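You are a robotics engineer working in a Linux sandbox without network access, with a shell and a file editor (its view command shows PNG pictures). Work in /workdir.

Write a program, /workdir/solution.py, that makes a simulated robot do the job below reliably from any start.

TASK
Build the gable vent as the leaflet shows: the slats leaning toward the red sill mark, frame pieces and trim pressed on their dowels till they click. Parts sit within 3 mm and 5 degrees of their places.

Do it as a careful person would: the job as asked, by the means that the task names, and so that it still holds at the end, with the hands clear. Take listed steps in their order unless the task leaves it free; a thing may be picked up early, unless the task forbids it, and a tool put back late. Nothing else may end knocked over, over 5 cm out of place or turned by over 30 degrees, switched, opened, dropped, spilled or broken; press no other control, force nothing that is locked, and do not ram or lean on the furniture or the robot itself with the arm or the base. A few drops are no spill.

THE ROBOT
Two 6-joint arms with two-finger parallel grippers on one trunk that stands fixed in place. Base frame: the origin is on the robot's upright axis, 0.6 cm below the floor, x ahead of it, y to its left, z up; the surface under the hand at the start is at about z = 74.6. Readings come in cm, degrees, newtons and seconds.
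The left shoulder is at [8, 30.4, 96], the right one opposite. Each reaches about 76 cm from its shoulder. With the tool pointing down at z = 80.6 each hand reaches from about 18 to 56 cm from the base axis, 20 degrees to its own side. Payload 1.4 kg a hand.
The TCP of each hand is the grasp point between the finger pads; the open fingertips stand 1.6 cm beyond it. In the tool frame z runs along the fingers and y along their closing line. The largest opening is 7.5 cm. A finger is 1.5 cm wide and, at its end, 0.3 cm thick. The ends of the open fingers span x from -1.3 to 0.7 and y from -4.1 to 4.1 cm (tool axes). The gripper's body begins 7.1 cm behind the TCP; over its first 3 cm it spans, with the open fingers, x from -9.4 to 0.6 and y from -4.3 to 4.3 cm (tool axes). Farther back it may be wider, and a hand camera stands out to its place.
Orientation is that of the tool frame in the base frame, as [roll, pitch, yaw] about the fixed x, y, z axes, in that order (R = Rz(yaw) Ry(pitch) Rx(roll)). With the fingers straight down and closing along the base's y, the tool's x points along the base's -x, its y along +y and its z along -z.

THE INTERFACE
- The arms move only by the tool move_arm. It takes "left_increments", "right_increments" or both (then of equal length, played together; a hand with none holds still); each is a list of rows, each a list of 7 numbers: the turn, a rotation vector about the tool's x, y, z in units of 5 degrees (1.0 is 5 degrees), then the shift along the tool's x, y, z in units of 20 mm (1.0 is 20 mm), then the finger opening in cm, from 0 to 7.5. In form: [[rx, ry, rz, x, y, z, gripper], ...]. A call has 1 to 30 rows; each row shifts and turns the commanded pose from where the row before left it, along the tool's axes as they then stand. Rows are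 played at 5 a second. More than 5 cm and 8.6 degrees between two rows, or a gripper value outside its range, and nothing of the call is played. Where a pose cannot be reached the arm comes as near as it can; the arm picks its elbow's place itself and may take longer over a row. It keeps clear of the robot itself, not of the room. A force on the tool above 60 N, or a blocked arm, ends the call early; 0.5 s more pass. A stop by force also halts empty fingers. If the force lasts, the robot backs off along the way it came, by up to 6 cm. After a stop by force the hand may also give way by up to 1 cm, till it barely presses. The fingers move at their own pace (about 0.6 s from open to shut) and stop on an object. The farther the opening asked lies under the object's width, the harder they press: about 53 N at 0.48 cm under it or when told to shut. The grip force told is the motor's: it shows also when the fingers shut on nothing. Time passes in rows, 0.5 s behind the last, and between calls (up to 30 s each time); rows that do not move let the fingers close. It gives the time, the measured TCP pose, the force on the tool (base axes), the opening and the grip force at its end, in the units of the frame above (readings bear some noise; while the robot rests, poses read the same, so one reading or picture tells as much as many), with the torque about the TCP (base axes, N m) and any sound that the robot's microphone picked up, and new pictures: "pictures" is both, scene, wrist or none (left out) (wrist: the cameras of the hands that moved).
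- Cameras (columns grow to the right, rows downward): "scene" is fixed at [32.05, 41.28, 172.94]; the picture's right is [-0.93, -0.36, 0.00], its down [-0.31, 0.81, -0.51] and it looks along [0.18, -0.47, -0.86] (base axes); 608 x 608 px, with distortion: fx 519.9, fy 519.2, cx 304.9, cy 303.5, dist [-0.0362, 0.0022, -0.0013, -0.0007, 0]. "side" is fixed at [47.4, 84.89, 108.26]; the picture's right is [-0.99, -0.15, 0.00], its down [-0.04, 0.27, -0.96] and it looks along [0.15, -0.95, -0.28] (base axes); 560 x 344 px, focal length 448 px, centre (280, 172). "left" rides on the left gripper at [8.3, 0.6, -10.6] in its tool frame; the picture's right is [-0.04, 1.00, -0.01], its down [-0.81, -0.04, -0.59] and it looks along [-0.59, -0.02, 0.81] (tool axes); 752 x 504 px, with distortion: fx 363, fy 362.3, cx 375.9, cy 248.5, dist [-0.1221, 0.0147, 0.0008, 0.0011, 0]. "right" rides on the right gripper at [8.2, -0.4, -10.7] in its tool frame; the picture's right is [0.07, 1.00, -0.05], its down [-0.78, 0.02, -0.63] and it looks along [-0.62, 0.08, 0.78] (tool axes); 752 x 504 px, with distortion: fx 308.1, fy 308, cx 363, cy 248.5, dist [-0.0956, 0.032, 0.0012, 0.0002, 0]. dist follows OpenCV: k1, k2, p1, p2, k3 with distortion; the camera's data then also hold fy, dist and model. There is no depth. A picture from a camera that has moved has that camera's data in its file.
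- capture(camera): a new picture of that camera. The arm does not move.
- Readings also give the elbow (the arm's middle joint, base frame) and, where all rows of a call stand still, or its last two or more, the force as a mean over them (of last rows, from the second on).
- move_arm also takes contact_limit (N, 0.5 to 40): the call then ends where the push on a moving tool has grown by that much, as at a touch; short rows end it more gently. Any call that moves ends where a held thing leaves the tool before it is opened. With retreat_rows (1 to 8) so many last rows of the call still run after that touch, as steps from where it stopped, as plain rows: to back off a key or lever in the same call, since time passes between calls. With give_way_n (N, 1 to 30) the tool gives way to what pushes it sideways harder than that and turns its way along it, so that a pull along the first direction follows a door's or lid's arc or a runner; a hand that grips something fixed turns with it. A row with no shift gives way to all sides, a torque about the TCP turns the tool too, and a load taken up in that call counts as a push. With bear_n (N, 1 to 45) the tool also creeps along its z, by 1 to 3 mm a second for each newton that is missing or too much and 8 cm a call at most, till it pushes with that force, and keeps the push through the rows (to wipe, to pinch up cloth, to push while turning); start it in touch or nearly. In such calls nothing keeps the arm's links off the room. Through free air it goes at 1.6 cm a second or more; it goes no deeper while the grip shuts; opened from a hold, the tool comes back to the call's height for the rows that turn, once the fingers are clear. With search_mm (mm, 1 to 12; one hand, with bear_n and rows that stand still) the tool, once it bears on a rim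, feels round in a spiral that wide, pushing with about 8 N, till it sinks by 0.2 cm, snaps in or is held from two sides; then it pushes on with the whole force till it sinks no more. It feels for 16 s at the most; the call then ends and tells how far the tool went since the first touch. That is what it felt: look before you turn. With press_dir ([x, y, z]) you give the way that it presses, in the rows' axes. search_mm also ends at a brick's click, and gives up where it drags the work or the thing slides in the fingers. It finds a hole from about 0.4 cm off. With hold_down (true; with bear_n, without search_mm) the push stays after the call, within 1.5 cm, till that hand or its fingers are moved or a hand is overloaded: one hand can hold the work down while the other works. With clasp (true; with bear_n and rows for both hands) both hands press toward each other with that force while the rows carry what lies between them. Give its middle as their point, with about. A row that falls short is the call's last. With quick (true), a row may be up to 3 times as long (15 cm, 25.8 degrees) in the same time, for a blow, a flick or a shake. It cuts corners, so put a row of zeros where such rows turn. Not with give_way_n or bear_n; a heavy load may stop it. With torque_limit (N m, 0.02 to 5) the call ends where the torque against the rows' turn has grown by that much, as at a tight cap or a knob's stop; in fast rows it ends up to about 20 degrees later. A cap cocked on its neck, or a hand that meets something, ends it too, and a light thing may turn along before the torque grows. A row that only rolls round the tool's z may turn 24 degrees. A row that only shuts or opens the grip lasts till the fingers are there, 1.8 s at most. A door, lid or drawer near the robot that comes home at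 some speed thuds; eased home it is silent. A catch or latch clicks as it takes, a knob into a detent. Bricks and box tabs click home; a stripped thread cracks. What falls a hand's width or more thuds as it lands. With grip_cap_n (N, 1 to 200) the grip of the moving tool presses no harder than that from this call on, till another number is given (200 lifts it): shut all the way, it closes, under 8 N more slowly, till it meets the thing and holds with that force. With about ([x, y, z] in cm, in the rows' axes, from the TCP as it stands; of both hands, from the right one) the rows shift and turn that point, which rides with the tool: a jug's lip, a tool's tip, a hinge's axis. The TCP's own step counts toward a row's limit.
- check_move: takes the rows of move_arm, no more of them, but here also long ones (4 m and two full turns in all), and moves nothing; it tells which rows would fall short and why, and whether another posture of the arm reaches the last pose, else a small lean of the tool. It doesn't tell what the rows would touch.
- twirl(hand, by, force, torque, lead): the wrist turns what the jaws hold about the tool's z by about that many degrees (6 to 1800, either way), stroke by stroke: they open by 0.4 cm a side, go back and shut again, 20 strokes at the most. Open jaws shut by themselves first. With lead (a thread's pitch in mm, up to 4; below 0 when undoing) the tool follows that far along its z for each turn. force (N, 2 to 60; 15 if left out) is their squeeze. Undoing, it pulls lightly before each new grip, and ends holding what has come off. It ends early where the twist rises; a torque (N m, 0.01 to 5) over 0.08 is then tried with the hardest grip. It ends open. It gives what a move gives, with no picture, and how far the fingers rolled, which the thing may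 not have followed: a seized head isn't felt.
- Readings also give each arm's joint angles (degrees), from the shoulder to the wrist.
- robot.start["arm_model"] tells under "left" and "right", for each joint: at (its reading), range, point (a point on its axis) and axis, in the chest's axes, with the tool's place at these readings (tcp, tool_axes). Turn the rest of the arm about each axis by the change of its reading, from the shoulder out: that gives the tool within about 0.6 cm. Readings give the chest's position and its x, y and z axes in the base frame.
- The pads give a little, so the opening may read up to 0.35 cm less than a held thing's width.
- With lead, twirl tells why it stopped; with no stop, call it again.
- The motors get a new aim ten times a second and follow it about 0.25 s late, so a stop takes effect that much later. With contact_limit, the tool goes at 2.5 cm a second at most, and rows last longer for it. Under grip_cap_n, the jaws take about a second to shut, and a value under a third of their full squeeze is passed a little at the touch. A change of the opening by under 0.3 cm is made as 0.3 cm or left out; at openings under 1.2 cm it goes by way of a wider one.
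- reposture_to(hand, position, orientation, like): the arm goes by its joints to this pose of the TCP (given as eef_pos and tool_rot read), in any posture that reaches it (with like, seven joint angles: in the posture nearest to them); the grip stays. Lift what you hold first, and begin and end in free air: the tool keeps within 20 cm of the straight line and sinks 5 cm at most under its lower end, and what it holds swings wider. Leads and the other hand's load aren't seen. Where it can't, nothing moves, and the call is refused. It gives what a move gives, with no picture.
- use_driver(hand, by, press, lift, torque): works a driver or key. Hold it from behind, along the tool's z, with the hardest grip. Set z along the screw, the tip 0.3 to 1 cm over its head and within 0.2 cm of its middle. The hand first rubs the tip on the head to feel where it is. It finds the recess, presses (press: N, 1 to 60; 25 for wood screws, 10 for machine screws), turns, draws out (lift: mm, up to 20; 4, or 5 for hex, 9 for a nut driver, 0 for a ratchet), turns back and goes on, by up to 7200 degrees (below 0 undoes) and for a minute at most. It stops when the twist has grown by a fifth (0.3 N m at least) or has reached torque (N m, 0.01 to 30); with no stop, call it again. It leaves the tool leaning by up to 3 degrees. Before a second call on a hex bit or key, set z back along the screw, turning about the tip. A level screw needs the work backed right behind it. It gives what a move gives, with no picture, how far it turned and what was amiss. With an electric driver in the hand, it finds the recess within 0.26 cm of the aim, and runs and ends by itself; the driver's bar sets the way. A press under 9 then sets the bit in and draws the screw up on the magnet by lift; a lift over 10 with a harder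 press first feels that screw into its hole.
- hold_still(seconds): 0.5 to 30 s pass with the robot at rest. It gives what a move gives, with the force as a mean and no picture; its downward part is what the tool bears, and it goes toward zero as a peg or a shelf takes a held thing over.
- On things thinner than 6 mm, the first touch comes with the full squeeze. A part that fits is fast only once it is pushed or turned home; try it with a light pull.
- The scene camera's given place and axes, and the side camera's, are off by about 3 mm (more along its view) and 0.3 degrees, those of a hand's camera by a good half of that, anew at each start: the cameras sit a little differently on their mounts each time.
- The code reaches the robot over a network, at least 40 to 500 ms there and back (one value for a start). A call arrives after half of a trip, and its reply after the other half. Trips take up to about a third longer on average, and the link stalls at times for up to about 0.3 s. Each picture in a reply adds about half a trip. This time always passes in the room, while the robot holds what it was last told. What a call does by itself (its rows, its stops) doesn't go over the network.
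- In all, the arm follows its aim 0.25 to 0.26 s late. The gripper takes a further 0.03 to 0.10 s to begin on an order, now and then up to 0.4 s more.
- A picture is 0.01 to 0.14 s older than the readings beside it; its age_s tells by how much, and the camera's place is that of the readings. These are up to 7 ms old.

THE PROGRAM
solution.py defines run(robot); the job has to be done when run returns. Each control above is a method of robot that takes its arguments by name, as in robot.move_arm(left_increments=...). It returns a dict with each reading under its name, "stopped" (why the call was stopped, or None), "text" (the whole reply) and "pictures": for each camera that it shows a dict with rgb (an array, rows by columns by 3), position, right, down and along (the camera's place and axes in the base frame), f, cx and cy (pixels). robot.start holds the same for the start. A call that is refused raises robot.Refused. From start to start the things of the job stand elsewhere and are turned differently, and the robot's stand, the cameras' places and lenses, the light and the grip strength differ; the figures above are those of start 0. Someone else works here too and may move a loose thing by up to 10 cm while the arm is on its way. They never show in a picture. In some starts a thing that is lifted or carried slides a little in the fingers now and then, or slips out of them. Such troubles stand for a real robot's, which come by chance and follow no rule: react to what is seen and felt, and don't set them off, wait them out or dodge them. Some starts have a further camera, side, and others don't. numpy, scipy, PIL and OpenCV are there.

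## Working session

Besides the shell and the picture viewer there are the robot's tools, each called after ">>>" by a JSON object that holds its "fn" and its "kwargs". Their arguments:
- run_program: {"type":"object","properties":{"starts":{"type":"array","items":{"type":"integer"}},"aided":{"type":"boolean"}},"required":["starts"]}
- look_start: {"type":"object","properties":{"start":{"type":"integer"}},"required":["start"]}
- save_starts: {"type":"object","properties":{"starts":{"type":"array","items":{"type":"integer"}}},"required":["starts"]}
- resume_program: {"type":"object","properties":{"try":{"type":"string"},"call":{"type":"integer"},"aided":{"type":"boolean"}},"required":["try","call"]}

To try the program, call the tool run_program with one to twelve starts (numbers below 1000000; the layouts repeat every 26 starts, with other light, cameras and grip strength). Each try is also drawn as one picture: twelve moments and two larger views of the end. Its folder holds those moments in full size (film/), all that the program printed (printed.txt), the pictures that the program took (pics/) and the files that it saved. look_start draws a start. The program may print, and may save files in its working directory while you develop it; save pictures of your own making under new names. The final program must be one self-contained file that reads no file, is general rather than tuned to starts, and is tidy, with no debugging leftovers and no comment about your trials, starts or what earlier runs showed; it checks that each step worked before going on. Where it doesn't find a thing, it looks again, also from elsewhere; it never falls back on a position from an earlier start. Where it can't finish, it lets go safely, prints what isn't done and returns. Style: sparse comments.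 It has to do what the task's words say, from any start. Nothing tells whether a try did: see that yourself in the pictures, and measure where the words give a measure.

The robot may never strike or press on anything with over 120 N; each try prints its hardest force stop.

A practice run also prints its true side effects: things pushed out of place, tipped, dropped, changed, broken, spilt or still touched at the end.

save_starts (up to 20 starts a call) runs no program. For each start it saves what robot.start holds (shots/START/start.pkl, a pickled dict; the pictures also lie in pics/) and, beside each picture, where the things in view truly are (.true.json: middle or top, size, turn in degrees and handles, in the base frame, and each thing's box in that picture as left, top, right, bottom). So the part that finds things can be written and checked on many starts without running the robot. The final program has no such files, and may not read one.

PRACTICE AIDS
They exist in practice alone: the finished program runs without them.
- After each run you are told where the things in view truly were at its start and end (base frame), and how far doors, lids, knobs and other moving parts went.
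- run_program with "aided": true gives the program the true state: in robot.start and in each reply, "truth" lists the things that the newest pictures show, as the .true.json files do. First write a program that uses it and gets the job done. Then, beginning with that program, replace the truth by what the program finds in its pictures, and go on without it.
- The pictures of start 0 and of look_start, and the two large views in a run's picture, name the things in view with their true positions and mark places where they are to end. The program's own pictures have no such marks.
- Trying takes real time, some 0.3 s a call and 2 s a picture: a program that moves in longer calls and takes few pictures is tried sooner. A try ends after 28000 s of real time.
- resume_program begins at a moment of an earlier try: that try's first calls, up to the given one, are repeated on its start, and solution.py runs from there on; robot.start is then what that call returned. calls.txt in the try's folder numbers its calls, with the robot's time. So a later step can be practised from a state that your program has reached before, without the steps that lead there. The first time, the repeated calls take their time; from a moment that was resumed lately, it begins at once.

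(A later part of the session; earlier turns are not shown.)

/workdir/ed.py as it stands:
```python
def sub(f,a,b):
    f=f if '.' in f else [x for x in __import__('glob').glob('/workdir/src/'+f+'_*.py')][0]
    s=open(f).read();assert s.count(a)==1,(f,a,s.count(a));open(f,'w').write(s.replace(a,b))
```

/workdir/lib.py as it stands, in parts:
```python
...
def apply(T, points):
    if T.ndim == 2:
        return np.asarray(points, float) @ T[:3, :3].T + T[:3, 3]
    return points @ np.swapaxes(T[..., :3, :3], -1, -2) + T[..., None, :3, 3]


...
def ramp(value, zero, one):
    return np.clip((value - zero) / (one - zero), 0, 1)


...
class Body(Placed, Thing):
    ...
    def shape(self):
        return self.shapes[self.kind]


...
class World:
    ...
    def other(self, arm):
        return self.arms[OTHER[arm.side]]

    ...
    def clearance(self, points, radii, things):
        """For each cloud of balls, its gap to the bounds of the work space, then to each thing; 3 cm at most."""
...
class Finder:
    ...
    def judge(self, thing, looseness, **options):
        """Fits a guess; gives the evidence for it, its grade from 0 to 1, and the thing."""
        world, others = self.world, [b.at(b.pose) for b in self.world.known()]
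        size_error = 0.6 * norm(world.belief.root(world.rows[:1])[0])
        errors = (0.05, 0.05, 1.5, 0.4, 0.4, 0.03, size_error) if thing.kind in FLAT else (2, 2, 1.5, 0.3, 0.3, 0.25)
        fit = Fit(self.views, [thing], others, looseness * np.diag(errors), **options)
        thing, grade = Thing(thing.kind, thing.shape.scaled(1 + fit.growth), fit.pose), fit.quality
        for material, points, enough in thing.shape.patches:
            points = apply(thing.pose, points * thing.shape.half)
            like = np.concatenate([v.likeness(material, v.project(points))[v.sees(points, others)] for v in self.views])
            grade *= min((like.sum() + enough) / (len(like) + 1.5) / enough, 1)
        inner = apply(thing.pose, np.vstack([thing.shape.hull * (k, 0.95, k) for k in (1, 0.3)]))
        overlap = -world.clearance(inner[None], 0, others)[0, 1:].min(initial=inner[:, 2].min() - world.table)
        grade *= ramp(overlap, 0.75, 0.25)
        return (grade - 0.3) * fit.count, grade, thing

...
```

```bash
cd /workdir && cat src/g_plan.py | head -300
```

```text
# ---------------------------------------------------------------- planning

NO = 40.0  # a cost from here on means that it can't be done
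RANDOM = np.random.default_rng(0)
# A grasp's figures: which way round, place along the part, tilt, depth, gap beside the part, skew in yaw and in roll.
WAY, ALONG, TILT, DEPTH, GAP, YAW, ROLL = range(7)
FINGER_BALLS = [(0, 1.1, 0.65), (0, 0, 0.7), (-1.3, 0, 0.7), (-0.2, -1.5, 0.9), (-1.5, -1.5, 0.9), (-2.8, -1.5, 0.9),
                (-0.6, -3.3, 1.3), (-2.4, -3.3, 1.3), (-4.2, -3.3, 1.3), (-1.1, -5.5, 1.8), (-4.3, -5.5, 1.8),
                (-7.5, -5.5, 1.8)]
ROUGH_HAND = np.array([(x, k * (r - 0.45), z, r, k) for x, z, r in FINGER_BALLS for k in (-1, 1)]
                      + [(x, y, -7.8, 2.3, 0) for x, y in grid((-7.8, -4.4, -1), (-3.4, 0, 3.4))]
                      + [(*ball, 0) for ball in HAND_BALLS])
ROUGH_RADII = np.r_[ROUGH_HAND[:, 3], np.full(sum(len(c) for _, c in LIMBS), LIMB_RADIUS)]
SHY_RADII = ROUGH_RADII + 1.3 * (ROUGH_RADII == LIMB_RADIUS)  # the robot keeps its arms farther apart than they are thick
SLIPPED = shift(0.3 * Z) @ turn("y", 6)  # how a grip may give while its part is worked in
LENS, GAZE = np.array([8.3, 0, -10.6]), np.array([-0.6, 0, 0.8])


def search(cheap, dear, low, high, count=3000, share=250, rounds=3, first=None, fixed=0):
    """Random search in a box. `dear` is only added for the samples that `cheap` ranks best. Best come first."""
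    low, high = np.array(low, float), np.array(high, float)
    x = RANDOM.uniform(low, high, (count, len(low)))
    x = first(x) if first else x
    found, costs = x[:0], np.zeros(0)
    for k in range(rounds + 1):
        cost = in_batches(cheap, x, 500)
        best = np.argsort(cost + RANDOM.uniform(0, 6 if k == 0 else 20, len(x)))[:share]
        found, costs = np.vstack([found, x[best]]), np.r_[costs, cost[best] + dear(x[best])]
        order = np.argsort(costs)
        found, costs = found[order], costs[order]
        x = np.repeat(found[:20], share // 12, 0)
        steps = RANDOM.normal(size=x.shape) * (high - low) * 0.12 / 2 ** k * (RANDOM.random(x.shape) < 0.6)
        x[:, fixed:] = np.clip(x + steps, low, high)[:, fixed:]
    return found, costs


def shortage(value, least, weight):
    """A cost that grows as a margin shrinks, and forbids what is under the least."""
    return np.where(value > least, weight / np.maximum(value, least), NO + weight / least + 2 * (least - value) / weight)


def strain(q):
    return shortage(slack(q), 2, 8) + (q[..., 4] / 70) ** 4


def crowding(gaps, weight=0.3):
    return (shortage(gaps, 0.06, weight) - weight / 3).sum(-1)


def grazing(tools):
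    """The cost of a hand camera that looks level rather than down."""
    level = 1 + tools[..., 2, :3] @ GAZE
    return 2 * level + 5 * level ** 4


def rough_hand(tools, width):
    return apply(tools, ROUGH_HAND[:, :3] + np.multiply.outer(width, ROUGH_HAND[:, 4:] * Y) / 2)


def rough_arm(arm, q, width):
    return np.concatenate([rough_hand(arm.base @ forward(arm.side, q + arm.errors[0]), width), arm.limbs(q)], -2)


def ball_gap(a, b):
    square = (a * a).sum(-1)[..., None] + (b * b).sum(-1)[..., None, :] - 2 * a @ np.swapaxes(b, -1, -2)
    return (np.sqrt(np.maximum(square, 0)) - SHY_RADII[:a.shape[-2], None] - SHY_RADII[:b.shape[-2]]).min((-1, -2))


class Handle:
    """A bar to be gripped across its x from the side of its z; `pose` places it in its part."""

    def __init__(self, pose, half, weight=1.0):
        self.pose, self.half, self.weight = pose, half, weight

    @classmethod
    def facing(cls, part, direction):
        pose = max(turn("y", (0, 90, 180, 270)), key=lambda T: T[:3, 2] @ direction)
        return cls(pose, abs(pose[:3, :3].T @ part.shape.half), part.shape.half.prod() / 30)

    def bounds(self, skew):
        high = np.array([1, self.half[1] - 1.2, 68, min(2 * self.half[2] - 0.1, 3.4), 1.3, 42 * skew, 30 * skew])
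        low = -high
        low[[DEPTH, GAP]] = 0.35, 0.3
        return low, high

    def tools(self, x, skew=1):
        return (self.pose @ shift(x[:, [ALONG]] * Y + (self.half[2] - x[:, [DEPTH]]) * Z) @ turn("z", skew * x[:, YAW])
                @ turn("y", skew * x[:, ROLL]) @ turn("x", x[:, TILT]) @ turn("z", np.where(x[:, WAY] > 0, 90, -90))
                @ DOWN @ shift(-TIP * Z))

    def opening(self, x):
        yaw, roll = np.radians(abs(x[:, [YAW, ROLL]])).T
        return 2 * (self.half[0] / np.cos(yaw) + (0.8 + x[:, DEPTH]) * np.tan(yaw) + x[:, DEPTH] * np.sin(roll) + x[:, GAP])

    def closing_way(self, x, tools, width):
        """For each grasp and spot of the pads, the points passed in closing to this width."""
        across = np.linspace(width, self.opening(x), 8).T / 2
        points = np.hstack([across, -across])[:, None, :, None] * Y + PAD[:, None]
        return apply(tools, points.reshape(len(x), -1, 3)).reshape(-1, 16, 3)

    def insecurity(self, x):
        bite = x[:, DEPTH] - self.half[0] * np.radians(abs(x[:, ROLL]))
        skew = abs(x[:, YAW]) * self.half[1] / 60 + abs(x[:, ROLL]) / 5 * max(self.half[0], 1)
        from_lens = box_distance(apply(inv(self.pose) @ self.tools(x), LENS[None])[:, 0], np.array([[0 * Z, self.half]]))
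        from_end = self.half[1] - abs(x[:, ALONG]) - self.half[0] * np.tan(np.radians(abs(x[:, YAW])))
        return (shortage(bite, 0.3, 1.5) * (1 + self.weight * (x[:, ALONG] / 4) ** 2) + (x[:, TILT] / 60) ** 2
                + skew * (1 + 25 * ramp(from_end, 1.6, 0) ** 2)
                + (0.45 / x[:, GAP]) ** 2 + (5 / np.maximum(from_lens - 1.5, 0.5)) ** 2 + NO * (self.opening(x) > WIDEST))


def mostly_straight(x):
    x[:, [YAW, ROLL]] *= RANDOM.random((len(x), 2)) < 0.45
    return x


def varied(x, costs, count):
    """The best grasp of each sort."""
    sorts = np.c_[x[:, WAY] > 0, np.rint(x[:, ALONG] / 1.2), np.rint(x[:, TILT] / 18)]
    index = np.sort(np.unique(sorts, axis=0, return_index=True)[1])
    return index[costs[index] < NO][:count]


class Grasp:
    def __init__(self, arm, handle, x, cost):
        self.arm, self.cost, self.width, self.up = arm, cost, 2 * handle.half[0], handle.pose[:3, 2]
        self.tool, self.squared = handle.tools(x[None])[0], handle.tools(x[None], 0)[0]
        self.opening, self.depth = min(handle.opening(x[None])[0], WIDEST), x[DEPTH] / np.cos(np.radians(x[TILT]))


class Planner:
    def __init__(self, world):
        self.world, self.failed_grasps, self.strokes = world, [], 0

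    def picks(self, arm, part, handle, more_cheap=lambda x: 0, more_dear=lambda x: 0, skew=1):
        world, pose, others = self.world, part.pose, self.world.known(part)
        if part.kind == "slat" and abs(pose[2, 2]) > 0.9:  # a skew grip would wedge it in its rack
            skew = 0

        def cheap(x):
            tools = pose @ handle.tools(x)
            reach = np.maximum(*(strain(arm.solve_roughly(tools @ shift(-back * Z))) for back in (0, 5)))
            known_bad = sum(8 * np.exp(-norm(between(tool, tools) / (25, 25, 25, 4, 4, 4))) for tool in self.failed_grasps)
            return handle.insecurity(x) + reach + grazing(tools) / 2 + known_bad + more_cheap(x)

        def sweeping(x):
            """A part swings round in a skew grasp, and shoves what is in its way."""
            level = x * (np.arange(7) != ROLL)
            tools = shift(0.4 * Z) @ pose @ handle.tools(level)
            hulls = [apply(tools @ inv(handle.tools(level, left)), part.shape.hull) for left in np.linspace(1, 0, 5)]
            gaps = np.array([world.clearance(hull, 0, others)[:, 1:] for hull in hulls[1:]])
            on_board = np.maximum.accumulate(((gaps < -0.05) & [b in world.boards for b in others]).any(2)).mean(0)
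            return 5 * ramp(gaps[-1], -0.1, -0.5).sum(1) + (on_board * norm(hulls[-1] - hulls[0]).max(1) / 1.5) ** 3

        def catching(x):
            own, pads = world.stack(part), handle.closing_way(x, pose @ handle.tools(x, 0), 2 * handle.half[0] + 0.3)
            gaps = np.c_[world.clearance(handle.closing_way(x, pose @ handle.tools(x), 0.5), 0, world.known(*own))[:, 1:],
                         world.clearance(pads, 0, own)[:, 1:]]
            return 11 * np.sqrt(ramp(gaps.min(1), 0.08, -0.05).reshape(len(x), -1).sum(1))

        def dear(x):
            tools = pose @ handle.tools(x)
            return (crowding(world.hand_clearance(tools, handle.opening(x), [part, *others])) + more_dear(x) + catching(x)
                    + crowding(world.hand_clearance(tools @ shift(-6 * Z), WIDEST, [])) + (sweeping(x) if skew else 0))

        return search(cheap, dear, *handle.bounds(skew), count=6000, rounds=4, first=mostly_straight)

    def seatings(self, arm, part, seat, grips):
        """For grips in the part's axes: the cost of reaching the seat the better way round, and which way that is."""
        poses = self.world.seat_pose(seat) @ part.shape.flips[:2]
        tools = poses[:, None] @ grips
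        up, threaded = poses[0, :3, 2], part.kind in ("rail", "short trim")
        above, out = (2 * part.shape.half[2] + 2) * up, unit((poses[0, :3, 3] - shoulder(arm.side)) * (1, 1, 0))
        steps = (-1.5 * up, above + (0.4 + threaded) * X, above + (1.4 + threaded) * out)
        low, high, stretched = (strain(arm.solve_roughly(shift(step) @ tools)) for step in steps)
        cost = np.maximum(low, high) + 4 * (stretched > NO)
        pad = apply(grips, [[0, 0, 0.6]])[:, 0]
        tilt = np.degrees(np.arccos(np.clip(-grips[:, 2, 2], -1, 1)))
        awkward = (tilt / 35) ** 2 + (pad[:, 1] / part.shape.half[1] * 4) ** 2 + NO * (abs(grips[:, 0, 1]) < 0.98)
        return cost.min(0) + awkward + grazing(grips), cost.argmin(0)

    def room_at_seat(self, part, seat, grips, flips):
        """The cost of the hand's room at the seat, and how far above it a slat is better let go."""
        heights, left_to_press = (np.arange(0, 3.1, 0.6), 0) if part.kind == "slat" else (np.zeros(1), 0.3)
        tools = [self.world.seat_pose(seat) @ shift(up * Z) @ part.shape.flips[flips] @ grips for up in heights + left_to_press]
        width, things = 2 * part.shape.half[0] + 0.7, self.world.known(part)
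        cost = np.array([crowding(self.world.hand_clearance(t, width, things)) for t in tools]) + heights[:, None]
        return cost.min(0), heights[cost.argmin(0)]

    def seating(self, arm, seat):
        """For the part as it is held: the cost of seating it, its way round, and the height at which to let go."""
        part, grips = arm.held, inv(arm.held.local)[None]
        reach, flips = self.seatings(arm, part, seat, grips)
        room, heights = self.room_at_seat(part, seat, grips, flips)
        return reach[0] + 1.4 * room[0], part.shape.flips[flips[0]], heights[0]

    def seating_cost(self, arm, part, seat, handle):
        def cheap(x):
            return self.seatings(arm, part, seat, handle.tools(x, 0))[0]

        def dear(x):
            grips = handle.tools(x, 0) @ SLIPPED
            return self.room_at_seat(part, seat, grips, self.seatings(arm, part, seat, grips)[1])[0]
        return cheap, dear

    def first_grasp(self, part, seat):
        """The best way to take a part up, be it carried straight to its seat or handed over."""
        handle, options = Handle.facing(part, part.pose[2, :3]), []
        arms = [a for a in self.world.arms.values() if norm((part.middle - shoulder(a.side))[:2]) < 66 + part.shape.half[1]]
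        upright = handle.pose[2, 2] > 0.9
        for arm in arms if upright else ():
            reach, room = self.seating_cost(arm, part, seat, handle)
            x, costs = self.picks(arm, part, handle, reach, room)
            options.append(Grasp(arm, handle, x[0], costs[0] + np.clip(1.5 * (reach(x[:1])[0] - 7), 0, 8)))
        if min([o.cost for o in options], default=NO) < 13:
            arms = []
        for arm, urge in itertools.product(arms, {0, upright / 6}):
            def aside(x):  # a grasp at one end that leans away leaves room for the other hand
                return urge * x[:, ALONG] / handle.half[1] * x[:, TILT]

            x, costs = self.picks(arm, part, handle, aside)
            costs -= aside(x)
            index = varied(x, costs, 50)
            if len(index):
                k, _, taking = self.handover(arm, part, seat, handle.tools(x[index], 0), 2 * handle.half[0], costs[index])
                options.append(Grasp(arm, handle, x[index[k]], min(taking.cost + 2, costs[index[k]] / 4 + 0.7 * NO)))
        return min(options, key=lambda o: o.cost, default=None)

    def handover(self, giver, part, seat, grips, width, grip_costs):
        """Which of the giver's grips, the part's pose between the hands, and the other hand's grasp."""
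        world, taker, handle = self.world, self.world.other(giver), Handle.facing(part, Z)
        reach, room = self.seating_cost(taker, part, seat, handle)
        low, high = handle.bounds(0)
        low[GAP] = high[GAP] = 1.0
        x, costs = search(lambda x: handle.insecurity(x) + np.minimum(reach(x), 15), room, low, high, share=500, rounds=0)
        index = varied(x, np.minimum(costs, NO - 1), 70)
        x, costs, takes = x[index], costs[index], handle.tools(x[index])
        hands = rough_hand(takes, handle.opening(x))
        pairs = np.array([shortage(ball_gap(hand, hands), 0.9, 4) for hand in rough_hand(grips, width)])
        pairs += np.add.outer(grip_costs, costs)
        first, second = np.unravel_index(np.argsort(pairs, axis=None)[:120], pairs.shape)
        wrists = [apply(T, [[-4.4, 0, -22]])[:, 0] for T in (grips[first], takes[second])]
        left = unit(wrists[0] - wrists[1]) * SIDE[giver.side]
        ahead = unit(np.cross(left, wrists[0] + wrists[1]))
        level = shift(0 * left)
        level[:, :3, :3] = np.stack([ahead, left, np.cross(ahead, left)], 1)

        def unpack(y):
            k = y[:, 0].astype(int)
            poses = shift(y[:, 1:4]) @ turn("z", y[:, 4]) @ turn("x", y[:, 5]) @ turn("y", y[:, 6]) @ level[k]
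            return k, poses, giver.solve_roughly(poses @ grips[first[k]]), taker.solve_roughly(poses @ takes[second[k]])

        def cheap(y):
            k, poses, giving, taking = unpack(y)
            backed = [arm.solve_roughly(poses @ grip @ shift(-6 * Z))
                      for arm, grip in ((giver, grips[first[k]]), (taker, takes[second[k]]))]
            return (pairs[first[k], second[k]] + sum(map(strain, (giving, taking, *backed))) + (y[:, 3] - world.table) / 10
                    + 4 * ramp(world.inland(y[:, 1:4]), 14, 2))

        def dear(y):
            _, poses, giving, taking = unpack(y)
            arms, things = [rough_arm(giver, giving, width), rough_arm(taker, taking, 5)], world.known(part)
            gaps = [world.clearance(balls, ROUGH_RADII + 1.5, things) for balls in arms]
            gaps.append(world.clearance(apply(poses, part.shape.hull), 1.5, things))
            return sum(crowding(g.min(1, keepdims=True), 1) for g in gaps) + shortage(ball_gap(*arms), 0.8, 1)

        y, cost = search(cheap, dear, (0, 26, -16, world.table + 8, -45, -45, -100),
                         (len(first) - 1e-6, 52, 16, world.table + 28, 45, 45, 25), count=8000, share=150, fixed=1)
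        (k,), (pose,) = unpack(y[:1])[:2]
        return first[k], pose, Grasp(taker, handle, x[second[k]], cost[0])

    def pressing(self, point, newtons, stroke=0 * Z):
        """The arm and the pose of its shut fingers that bear on a point, or stroke from it, with the least twist in the wrist."""
        world, options = self.world, []
        steps, lean = np.linspace(0 * Z, stroke, 1 + int(norm(stroke) / 1.5)), 50 if stroke.any() else 33

        def unpack(x):
            tools = turn("x", x[:, 0]) @ turn("y", x[:, 1]) @ turn("z", x[:, 2]) @ DOWN
            tips = apply(tools, FINGERTIPS)
            weights = np.exp((tips[..., 2].min(1, keepdims=True) - tips[..., 2]) / 0.03)
            return shift(point - np.einsum("nk,nkj->nj", weights / weights.sum(1, keepdims=True), tips)) @ tools

        for arm in world.arms.values():
            def cheap(x):
                q = arm.solve_roughly(unpack(x))
                give = arm.give(q + arm.errors[0], -newtons * Z, apply(inv(arm.base), point))
                return (strain(q) + strain(arm.solve_roughly(shift(stroke + 3 * Z) @ unpack(x))) + abs(q[:, 5]) / 200
                        + 8 * np.log1p(((give / (25, 25, 25, 4, 4, 4)) ** 2).sum(1)))

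            def dear(x):
                return sum(crowding(world.hand_clearance(shift(s + 0.5 * Z) @ unpack(x), 0, world.known())) for s in steps)

            x, costs = search(cheap, dear, (-lean, -lean, -180), (lean, lean, 180), count=9000, share=100, rounds=4)
            options.append((costs[0], arm, unpack(x[:1])[0]))
        return min(options, key=lambda o: o[0])

    def stroking(self, part):
        """Where to put a fingertip on a part that can't be grasped, and how to draw it to where it can be."""
        world, top, here, options = self.world, Handle.facing(part, part.pose[2, :3]), part.local, []
        arm = min(world.arms.values(), key=lambda a: norm(shoulder(a.side) - part.middle))
        grips = top.tools(grid((-1, 1), [0], range(-60, 61, 10), [0.5], [1], (-12, 0, 12), (-8, 0, 8)))
```

```bash
cd /workdir && cp -r src /tmp/src_ctx12_0 && cat > /tmp/e.py <<'EOF'
from ed import sub
sub('f', """        grade *= ramp(overlap, 0.75, 0.25)
""", """        core = apply(thing.pose, thing.shape.hull * (0, 0.9, 0.6))
        shared = world.clearance(core[:, None], 0, [other for other in others if other.kind == thing.kind])[:, 1:] < 0.1
        grade *= ramp(overlap, 0.75, 0.25) * ramp(shared.any(1).mean(), 0.6, 0.2)
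""")
EOF
python3 - < /tmp/e.py && python3 build.py dev.py hook.py && python3 smoke.py; sed -n 300,540p src/g_plan.py; cat sv.py
```

```text
 10  adrift 2 [  42.75  -21.4    14.43   55.86   22.34 -113.81] [ 12.   7.  11. -18.   1. -12.]
 12  see l fr62/101 
 12 PRINT Stopping: enough
 12 give_up 
 12  PRINT enough
 12  PRINT enough
 12 PRINT Not done: left jamb, right jamb, head rail, sill rail, slat 5, slat 4, slat 3, slat 2, slat 1, left trim, right trim, head trim, sill trim
 12 END 1s 2cpu MB 151
        grips = top.tools(grid((-1, 1), [0], range(-60, 61, 10), [0.5], [1], (-12, 0, 12), (-8, 0, 8)))
        for end, bearing, length in grid((-1, 1), range(-105, 106, 15), (3, 6, 9, 12)):
            place = apply(top.pose, top.half * (0, end, 1) - (0, 1.5 * end, 0.1))
            point, drawn = apply(part.pose, place), np.linspace(0, length, 12)
            direction = turn("z", heading(end * part.pose[:2, 1]) + bearing)[:3, 0]
            trailing = 2 * np.degrees(np.arctan(np.tan(np.radians(bearing / 2)) * np.exp(-drawn / top.half[1] / 1.6)))
            way = shift(point + np.outer(drawn, direction)) @ turn("z", bearing - trailing) @ shift(-point) @ part.pose
            gaps = world.clearance(apply(way, part.shape.hull), 0, world.known(part))
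            shove = length * np.maximum.accumulate((gaps < np.minimum(gaps[0], 0) - 0.15).any(1)).mean()
            cost = (1 + self.strokes) * shove ** 3 + length / 3 + NO * (world.inland(way[-1, :3, 3]) < 5) + RANDOM.uniform(0, 2)
            reach = strain(arm.solve_roughly(shift(2 * X + 5 * Z) @ way[-1] @ grips)).min()
            options.append((cost + reach, cost, place, length * direction, way[-1]))

        def outcome(option):
            _, cost, place, stroke, pose = option
            part.local = here @ inv(part.pose) @ pose
            cost += self.picks(arm, part, top)[1][0]
            part.local = here
            pressing = self.pressing(apply(part.pose, place), 4, stroke)[0]
            return cost + pressing + 3 * NO * (pressing >= NO)

        self.strokes += 1
        return min(sorted(options, key=lambda o: o[0])[:10], key=outcome)[2:4]

    def resting_place(self, arm):
        """A pose of the hand in which it can let go of its part, just above the table."""
        world, part = self.world, arm.held
        grip, things = inv(part.local), world.known(part)

        def unpack(x):
            poses = turn("z", x[:, 3]) @ turn("y", 90 * x[:, 0].astype(int))
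            poses[:, :3, 3] = np.c_[x[:, 1], x[:, 2] * SIDE[arm.side], world.table + 0.5 + abs(poses[:, 2, :3]) @ part.shape.half]
            return poses

        def cheap(x):
            reach = sum(strain(arm.solve_roughly(shift(up * Z) @ unpack(x) @ grip)) for up in (0, 8))
            return reach + shortage(world.inland(unpack(x)[:, :3, 3]), 7, 20) + norm(x[:, 1:3] - (42, 30)) / 10

        def dear(x):
            return (crowding(world.clearance(apply(unpack(x), part.shape.hull), 0, things))
                    + crowding(world.hand_clearance(unpack(x) @ grip, arm.width + 1.5, things)))

        return unpack(search(cheap, dear, (0, 25, 8, -180), (3.99, 60, 58, 180), 12000, fixed=1)[0][:1])[0] @ grip

    def side_room(self, poses):
        """How far the frame's outline stays from all that lies on the table."""
        frame = self.world.frame
        points = np.vstack([apply(b.pose, b.shape.hull) for b in self.world.known(frame) if b.parent is None] + [0 * Z])
        points = points[np.unique(np.rint(1.5 * points[:, :2]), axis=0, return_index=True)[1]]

        def room(some):
            out = abs(apply(inv(some), points[abs(points[:, 1]) < 40]))
            return np.maximum(out[..., 0] - frame.shape.half[0], out[..., 1] - frame.shape.half[1]).min(-1, initial=4)
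        return in_batches(room, poses, 300)

    def spot_cost(self, poses, seats):
        """How hard it is to fill the seats in turn with the frame at these poses, or to move it on where one is out of reach."""
        world, each = self.world, []
        x, bulk = np.zeros((18, 7)), np.vstack([HAND_BALLS[1:4], grid((-8.8, 0), (-4.2, 4.2), [-7.4], [1.3])])
        x[:, [WAY, TILT, DEPTH]] = grid((-1, 1), range(-48, 49, 12), [1])
        for seat in seats:
            parts = [p for p in world.known() if p.kind == seat.kind and not p.fixed]
            half, costs = world.shapes[seat.kind].half, []
            grips = seat.local(world.size) @ Handle(shift((2 * half[2] + 2) * Z), half).tools(x)
            balls = apply(poses[:, None] @ grips, bulk[:, :3])
            cramped = shortage((box_distance(balls, TRUNK[:1]) - bulk[:, 3]).min(2) - 3, 0.3, 3)
            for arm in world.arms.values():
                far_side = sum(p.middle[1] * SIDE[arm.side] for p in parts) < 0
                reach = strain(arm.solve_roughly(shift(X) @ poses[:, None] @ grips))
                costs.append((reach + cramped + (x[:, TILT] / 35) ** 2 + grazing(grips)).min(1) + 3 * far_side)
            middles = apply(poses, world.size * seat.place[None])[:, 0, :2]
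            stretch = np.min([norm(middles - shoulder(side)[:2]) for side in SIDE], 0) * (seat.kind != "slat")
            backing = world.inland(apply(poses @ seat.local(world.size), world.shapes[seat.kind].holes)).min(1, initial=30)
            each.append((np.min(costs, 0) + shortage(backing, 0.8, 2.5)) / 2 + (np.maximum(stretch - 50, 0) / 3.5) ** 2)
        put_off = np.maximum.accumulate(np.array(each) > NO / 2)
        return np.where(put_off, 4, each).sum(0) + 8 * put_off[-1] + 3 * NO * put_off[0]

    def frame_way(self, seats, margin):
        """Poses that lead the frame between its neighbours to a spot that is better by a margin, if there is one."""
        world, frame = self.world, self.world.frame

        def unpack(cells):
            moves = (cells - start) * (2, 1, 7.5)
            return shift(frame.middle + moves * (1, 1, 0)) @ turn("z", heading(frame.pose[:2, 0]) + moves[:, 2])

        start, size = np.array([22, 30, 28]), (31, 61, 57)
        cells = grid(*(range(1, n - 1) for n in size)).astype(int)
        places = frame.middle[:2] + (cells - start)[:, :2] * (2, 1)
        cells = cells[(world.inland(places) > 5) & (abs(places[:, 1]) < max(abs(frame.middle[1]) + 2, 22))]
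        corners = apply(unpack(cells), CORNERS[::2] * frame.shape.half)[..., 0]
        cells = cells[(corners.max(1) < world.farthest) & (corners.min(1) > 15)]
        room = self.side_room(unpack(cells))
        toll, length = np.full((2, *size), 1e6)
        toll[tuple(cells.T)] = np.interp(room, (-2.3, -2.2, 0.3, 0.8, 1.2, 2), (1e6, 200, 100, 25, 4, 0))
        steps = grid(*[(-1, 0, 1)] * 3).astype(int)
        length[tuple(start)], strides = 0, norm(steps * (2, 1, 2))
        for _ in range(70):
            length = np.minimum(length, grey_erosion(length, structure=-strides.reshape(3, 3, 3)) + toll)
        costs = length[tuple(cells.T)] / 25 + shortage(room, 0.5, 3)
        index = np.flatnonzero((costs < 2 * NO) & (unpack(cells)[:, 0, 3] < 58))
        index = index[np.argsort(costs[index] * RANDOM.random(len(index)))[:4000]]
        if not len(index):
            return []
        costs = costs[index] + in_batches(lambda poses: self.spot_cost(poses, seats), unpack(cells[index]), 500)
        if costs.min() + margin > self.spot_cost(frame.pose[None], seats)[0]:
            return []
        way = [cells[index[costs.argmin()]]]
        while (way[-1] != start).any():
            way.append(way[-1] + steps[np.argmin(length[tuple((way[-1] + steps).T)] + 0.99 * strides)])
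        way = np.array(way[::-1], float)
        for _ in range(2):
            way[1:-1] = (way[:-2] + way[1:-1] + way[2:]) / 3
        return unpack(way)

    def frame_grasp(self, way):
        """The grasp on the frame or a piece of it that goes farthest along a way, and that part of the way."""
        world, frame = self.world, self.world.frame
        handles = [Handle(shift(centre) @ turn("z", 90 * (half[0] > half[1])), np.r_[np.sort(half[:2]), half[2]])
                   for centre, half in frame.shape.boxes[1:]]
        handles += [Handle(part.local, part.shape.half) for part in world.parts if part.fixed and part.kind != "slat"]
        things, options = world.known(*world.stack(frame)), []
        for handle, arm in itertools.product(handles, world.arms.values()):
            def reached(poses, grips):
                return np.all([slack(arm.solve_roughly(shift(up * Z) @ poses @ grips)) > 3 for up in (0, 3)], 0)

            def undone(good):
                left = 1 - np.cumprod(good, 0).mean(0)
                return 20 * left + 5 * (left > 0)

            some = way[np.linspace(1, len(way) - 1, 5).astype(int), None]
            x, costs = self.picks(arm, frame, handle, lambda x: undone(reached(some, handle.tools(x))), skew=0)
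            for k in varied(x, costs, 15):
                grasp = Grasp(arm, handle, x[k], costs[k])
                good = reached(way, grasp.tool) & (world.hand_clearance(way @ grasp.tool, grasp.opening, things).min(1) > 0.05)
                cost = grasp.cost - undone(reached(some[:, 0], grasp.tool)) + undone(good)
                options.append((cost, grasp, way[:np.cumprod(good).sum()]))
        return min((o for o in options if len(o[2]) > 1), key=lambda o: o[0], default=(NO, None, []))[1:]

    def path_gaps(self, arm, q, width):
        """Along postures: the least gap to the surroundings, and to the other arm."""
        world, other = self.world, self.world.other(arm)
        things = [body for body in world.known() if body is not arm.held and (not arm.held or body.parent is not arm.held)]
        balls, others = rough_arm(arm, q, width), rough_arm(other, other.q, other.width)
        gaps, between_arms = world.clearance(balls, ROUGH_RADII, things).min(1), ball_gap(balls, others)
        if arm.held:
            poses = arm.tool(q) @ arm.held.local
            gaps = np.minimum(gaps, world.clearance(apply(poses, arm.held.shape.hull), 0, things).min(1))
            load = box_distance(apply(inv(poses), others), arm.held.shape.boxes) - ROUGH_RADII
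            between_arms = np.minimum(between_arms, load.min(1))
        return gaps, between_arms

    def route(self, arm, goal, width):
        """Postures to pass on the way to a goal, and whether that way is safe."""
        ends = np.array([arm.q, goal])
        tools = arm.tool(ends)
        end_gaps = np.minimum(*self.path_gaps(arm, ends, width))

        def danger(stops):
            q = np.vstack([joint_steps(arm.side, a, b, 2.0, 7.0) for a, b in zip([arm.q, *stops], stops)])
            from_ends = norm(rough_hand(arm.tool(q), 0)[:, None] - rough_hand(tools, 0)).max(-1)
            wanted = np.minimum((end_gaps - 0.3 + 0.12 * from_ends).min(1), 2.5)
            return (wanted - np.minimum(*self.path_gaps(arm, q, width))).max()

        count = 400
        steps = RANDOM.uniform((-6, -5, -1), (4, 5, 14), (count, 2, 3)) * RANDOM.choice((0, 0.5, 1), (count, 2, 1))
        vias = arm.solve(shift(steps) @ tools @ shift(-norm(steps)[..., None] * RANDOM.random((count, 2, 1)) * Z))
        high = (arm.q + goal) / 2 + RANDOM.uniform((-15, -40, -35, -25, -20, -20), (15, 0, 15, 25, 20, 20), (count, 6))
        ways = [[a, *([m] if k % 2 else []), b, goal] for k, ((a, b), m) in enumerate(zip(vias, high))]
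        ways = [way for way in ways if slack(np.array(way)).min() > min(1, slack(ends).min() - 0.5)]
        ways.sort(key=lambda way: norm(np.diff([arm.q, *way], axis=0) * (1, 1, 1, 0.5, 0.5, 0.3)).sum())
        best = np.inf, [goal]
        for way in [[goal]] + ways[::4] + ways[1::2]:
            best = min(best, (danger(way), way), key=lambda pair: pair[0])
            if best[0] <= 0:
                break
        return best[1], best[0] < 0.3

    def viewpoint(self, arm, points, normals, headroom, seen, postures):
        """A posture that best adds to what is `seen` of points with these normals, clear of the other arm's postures."""
        world, lens, middle = self.world, arm.lens, points.mean(0)
        other = world.other(arm)
        others = rough_arm(other, np.array([other.q, *postures]), other.width)
        lens.pose, things = np.eye(4), world.known(arm.held)
        upward = np.degrees(np.arctan(0.2 * lens.size[1] / lens.focal[1]))

        def unpack(x):
            eyes = shift(middle) @ turn("z", x[:, 0]) @ turn("y", 90 + x[:, 1]) @ shift(-x[:, [2]] * Z)
            cameras = eyes @ turn("z", x[:, 3]) @ turn("x", x[:, 4] - upward) @ turn("y", x[:, 5])
            return cameras, arm.solve_roughly(cameras @ inv(arm.camera.local))

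        def sharpness(cameras, hidden=False):
            rays = cameras[:, None, :3, 3] - points
            gain = lens.free(lens.project(apply(inv(cameras), points)), 15) * 25 / np.maximum(norm(rays), 17)
            gain = gain * np.maximum((unit(rays) * normals).sum(-1), 0) ** 2
            if hidden:
                offsets = others[len(others) // 2] - points[:, None]
                along = np.clip(np.einsum("pbk,npk->npb", offsets, unit(rays)), 0, norm(rays)[..., None])
                gain = gain * ((offsets ** 2).sum(-1) - along ** 2 > (ROUGH_RADII + 0.5) ** 2).all(-1)
            return np.maximum(gain, seen)

        def blindness(gain):
            return 30 * (1 - np.sqrt(gain).mean(1))

        def cheap(x):
            cameras, q = unpack(x)
            hands = rough_hand(cameras @ inv(arm.camera.local), WIDEST)[:, ::6]
            cramped = ((hands[..., 2].min(1) < world.table + headroom) | (cameras[:, 0, 3] < TRUNK[0, 1, 0])
                       | (norm(hands[:, :, None] - others[0, ::3]).min((1, 2)) < 7))
            cost = strain(q) + 30 + abs(q - arm.q).max(1) / 120 + NO * cramped
            cost[cost < 45] += blindness(sharpness(cameras[cost < 45])) - 30
            return cost

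        def dear(x):
            cameras, q = unpack(x)
            balls = rough_arm(arm, q, WIDEST)
            return (blindness(sharpness(cameras, True)) - blindness(sharpness(cameras))
                    + shortage(ball_gap(balls[:, None], others).min(1), 2, 6)
                    + crowding(world.clearance(balls, ROUGH_RADII + 2.5, things).min(1, keepdims=True))
                    + shortage((balls[..., 2] - ROUGH_RADII).min(1) - world.table - headroom, 0.1, 0.3))

        x, costs = search(cheap, dear, (-180, 15, 15, -180, -12, -25), (180, 90, 48, 180, 12, 25), count=9000, share=100)
        cameras, q = unpack(x[:1])
        gain = sharpness(cameras, True)
        return (q[0], gain[0]) if costs[0] < NO + blindness(gain) else (None, seen)


def joint_steps(side, a, b, cm, degrees):
    """Postures from a to b, so close that the tool moves no more than this between two."""
    count = 1
    while True:
        q = np.linspace(a, b, count + 1)
        poses = forward(side, q)
        far, turned = apart(poses[:-1], poses[1:])
        excess = max(far.max() / cm, turned.max() / degrees, abs(b - a).max() / count / degrees / 1.3)
        if excess <= 1:
            return q[1:]
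        count = int(count * excess) + 1


# sv.py dirs... : replays first surveys with the current lib
import os;os.environ['OMP_NUM_THREADS']=os.environ['OPENBLAS_NUM_THREADS']='1'
from rp import *
import multiprocessing as mp
cv2.setNumThreads(1)
def one(d):
    job=lib.Job(Replay(d));w=job.world;fl=[]
    job.watch=lambda arm,p,n,h,seen=0,*a:seen;job.park=lambda *a:None
    sr=w.set_right;w.set_right=lambda v,b:sr(v,b) and fl.append(b)
    ts=job.take_stock
    def once(v): ts(v);raise StopIteration
    job.take_stock=once
    try: job.survey()
    except StopIteration: pass
    except Exception as e: return d+' '+repr(e)
    T,sz=from_truth(tr.truth(int(d.split('start')[-1])%26));o='';ft=[x for x in T if x.kind=='frame'][0];off=w.frame.middle-ft.middle
    for b in w.bodies:
        if b.local is None: o+=f' [{b.kind} NONE]';continue
        x=min((x for x in T if x.kind==b.kind),key=lambda x:norm(x.middle-b.middle),default=b)
        dd=norm(x.middle+off-b.middle);a=min(apart(b.pose@f,x.pose)[1] for f in b.shape.flips);t=getattr(x,'tilt',0)
        o+=f' {b.kind[:2]}{b.grade*100:.0f}'
        if t>45: o+=f'<{"F" if b in fl else ""}{b.right_way_up:.2f},{(x.middle+off-b.middle)@b.pose[:3,2]:+.1f}>'
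        elif dd>.7 or abs(a-t)>4 or b in fl or len(b.shape.dowels)==2 and b.right_way_up<1: o+=f'({dd:.1f},{a:.0f}/{t:.0f},{b.right_way_up:.1f})'
    return d[5:]+o
if __name__=='__main__':
    with mp.Pool(2) as p:
        for r in p.imap(one,sys.argv[1:]): print(r,flush=True)
```

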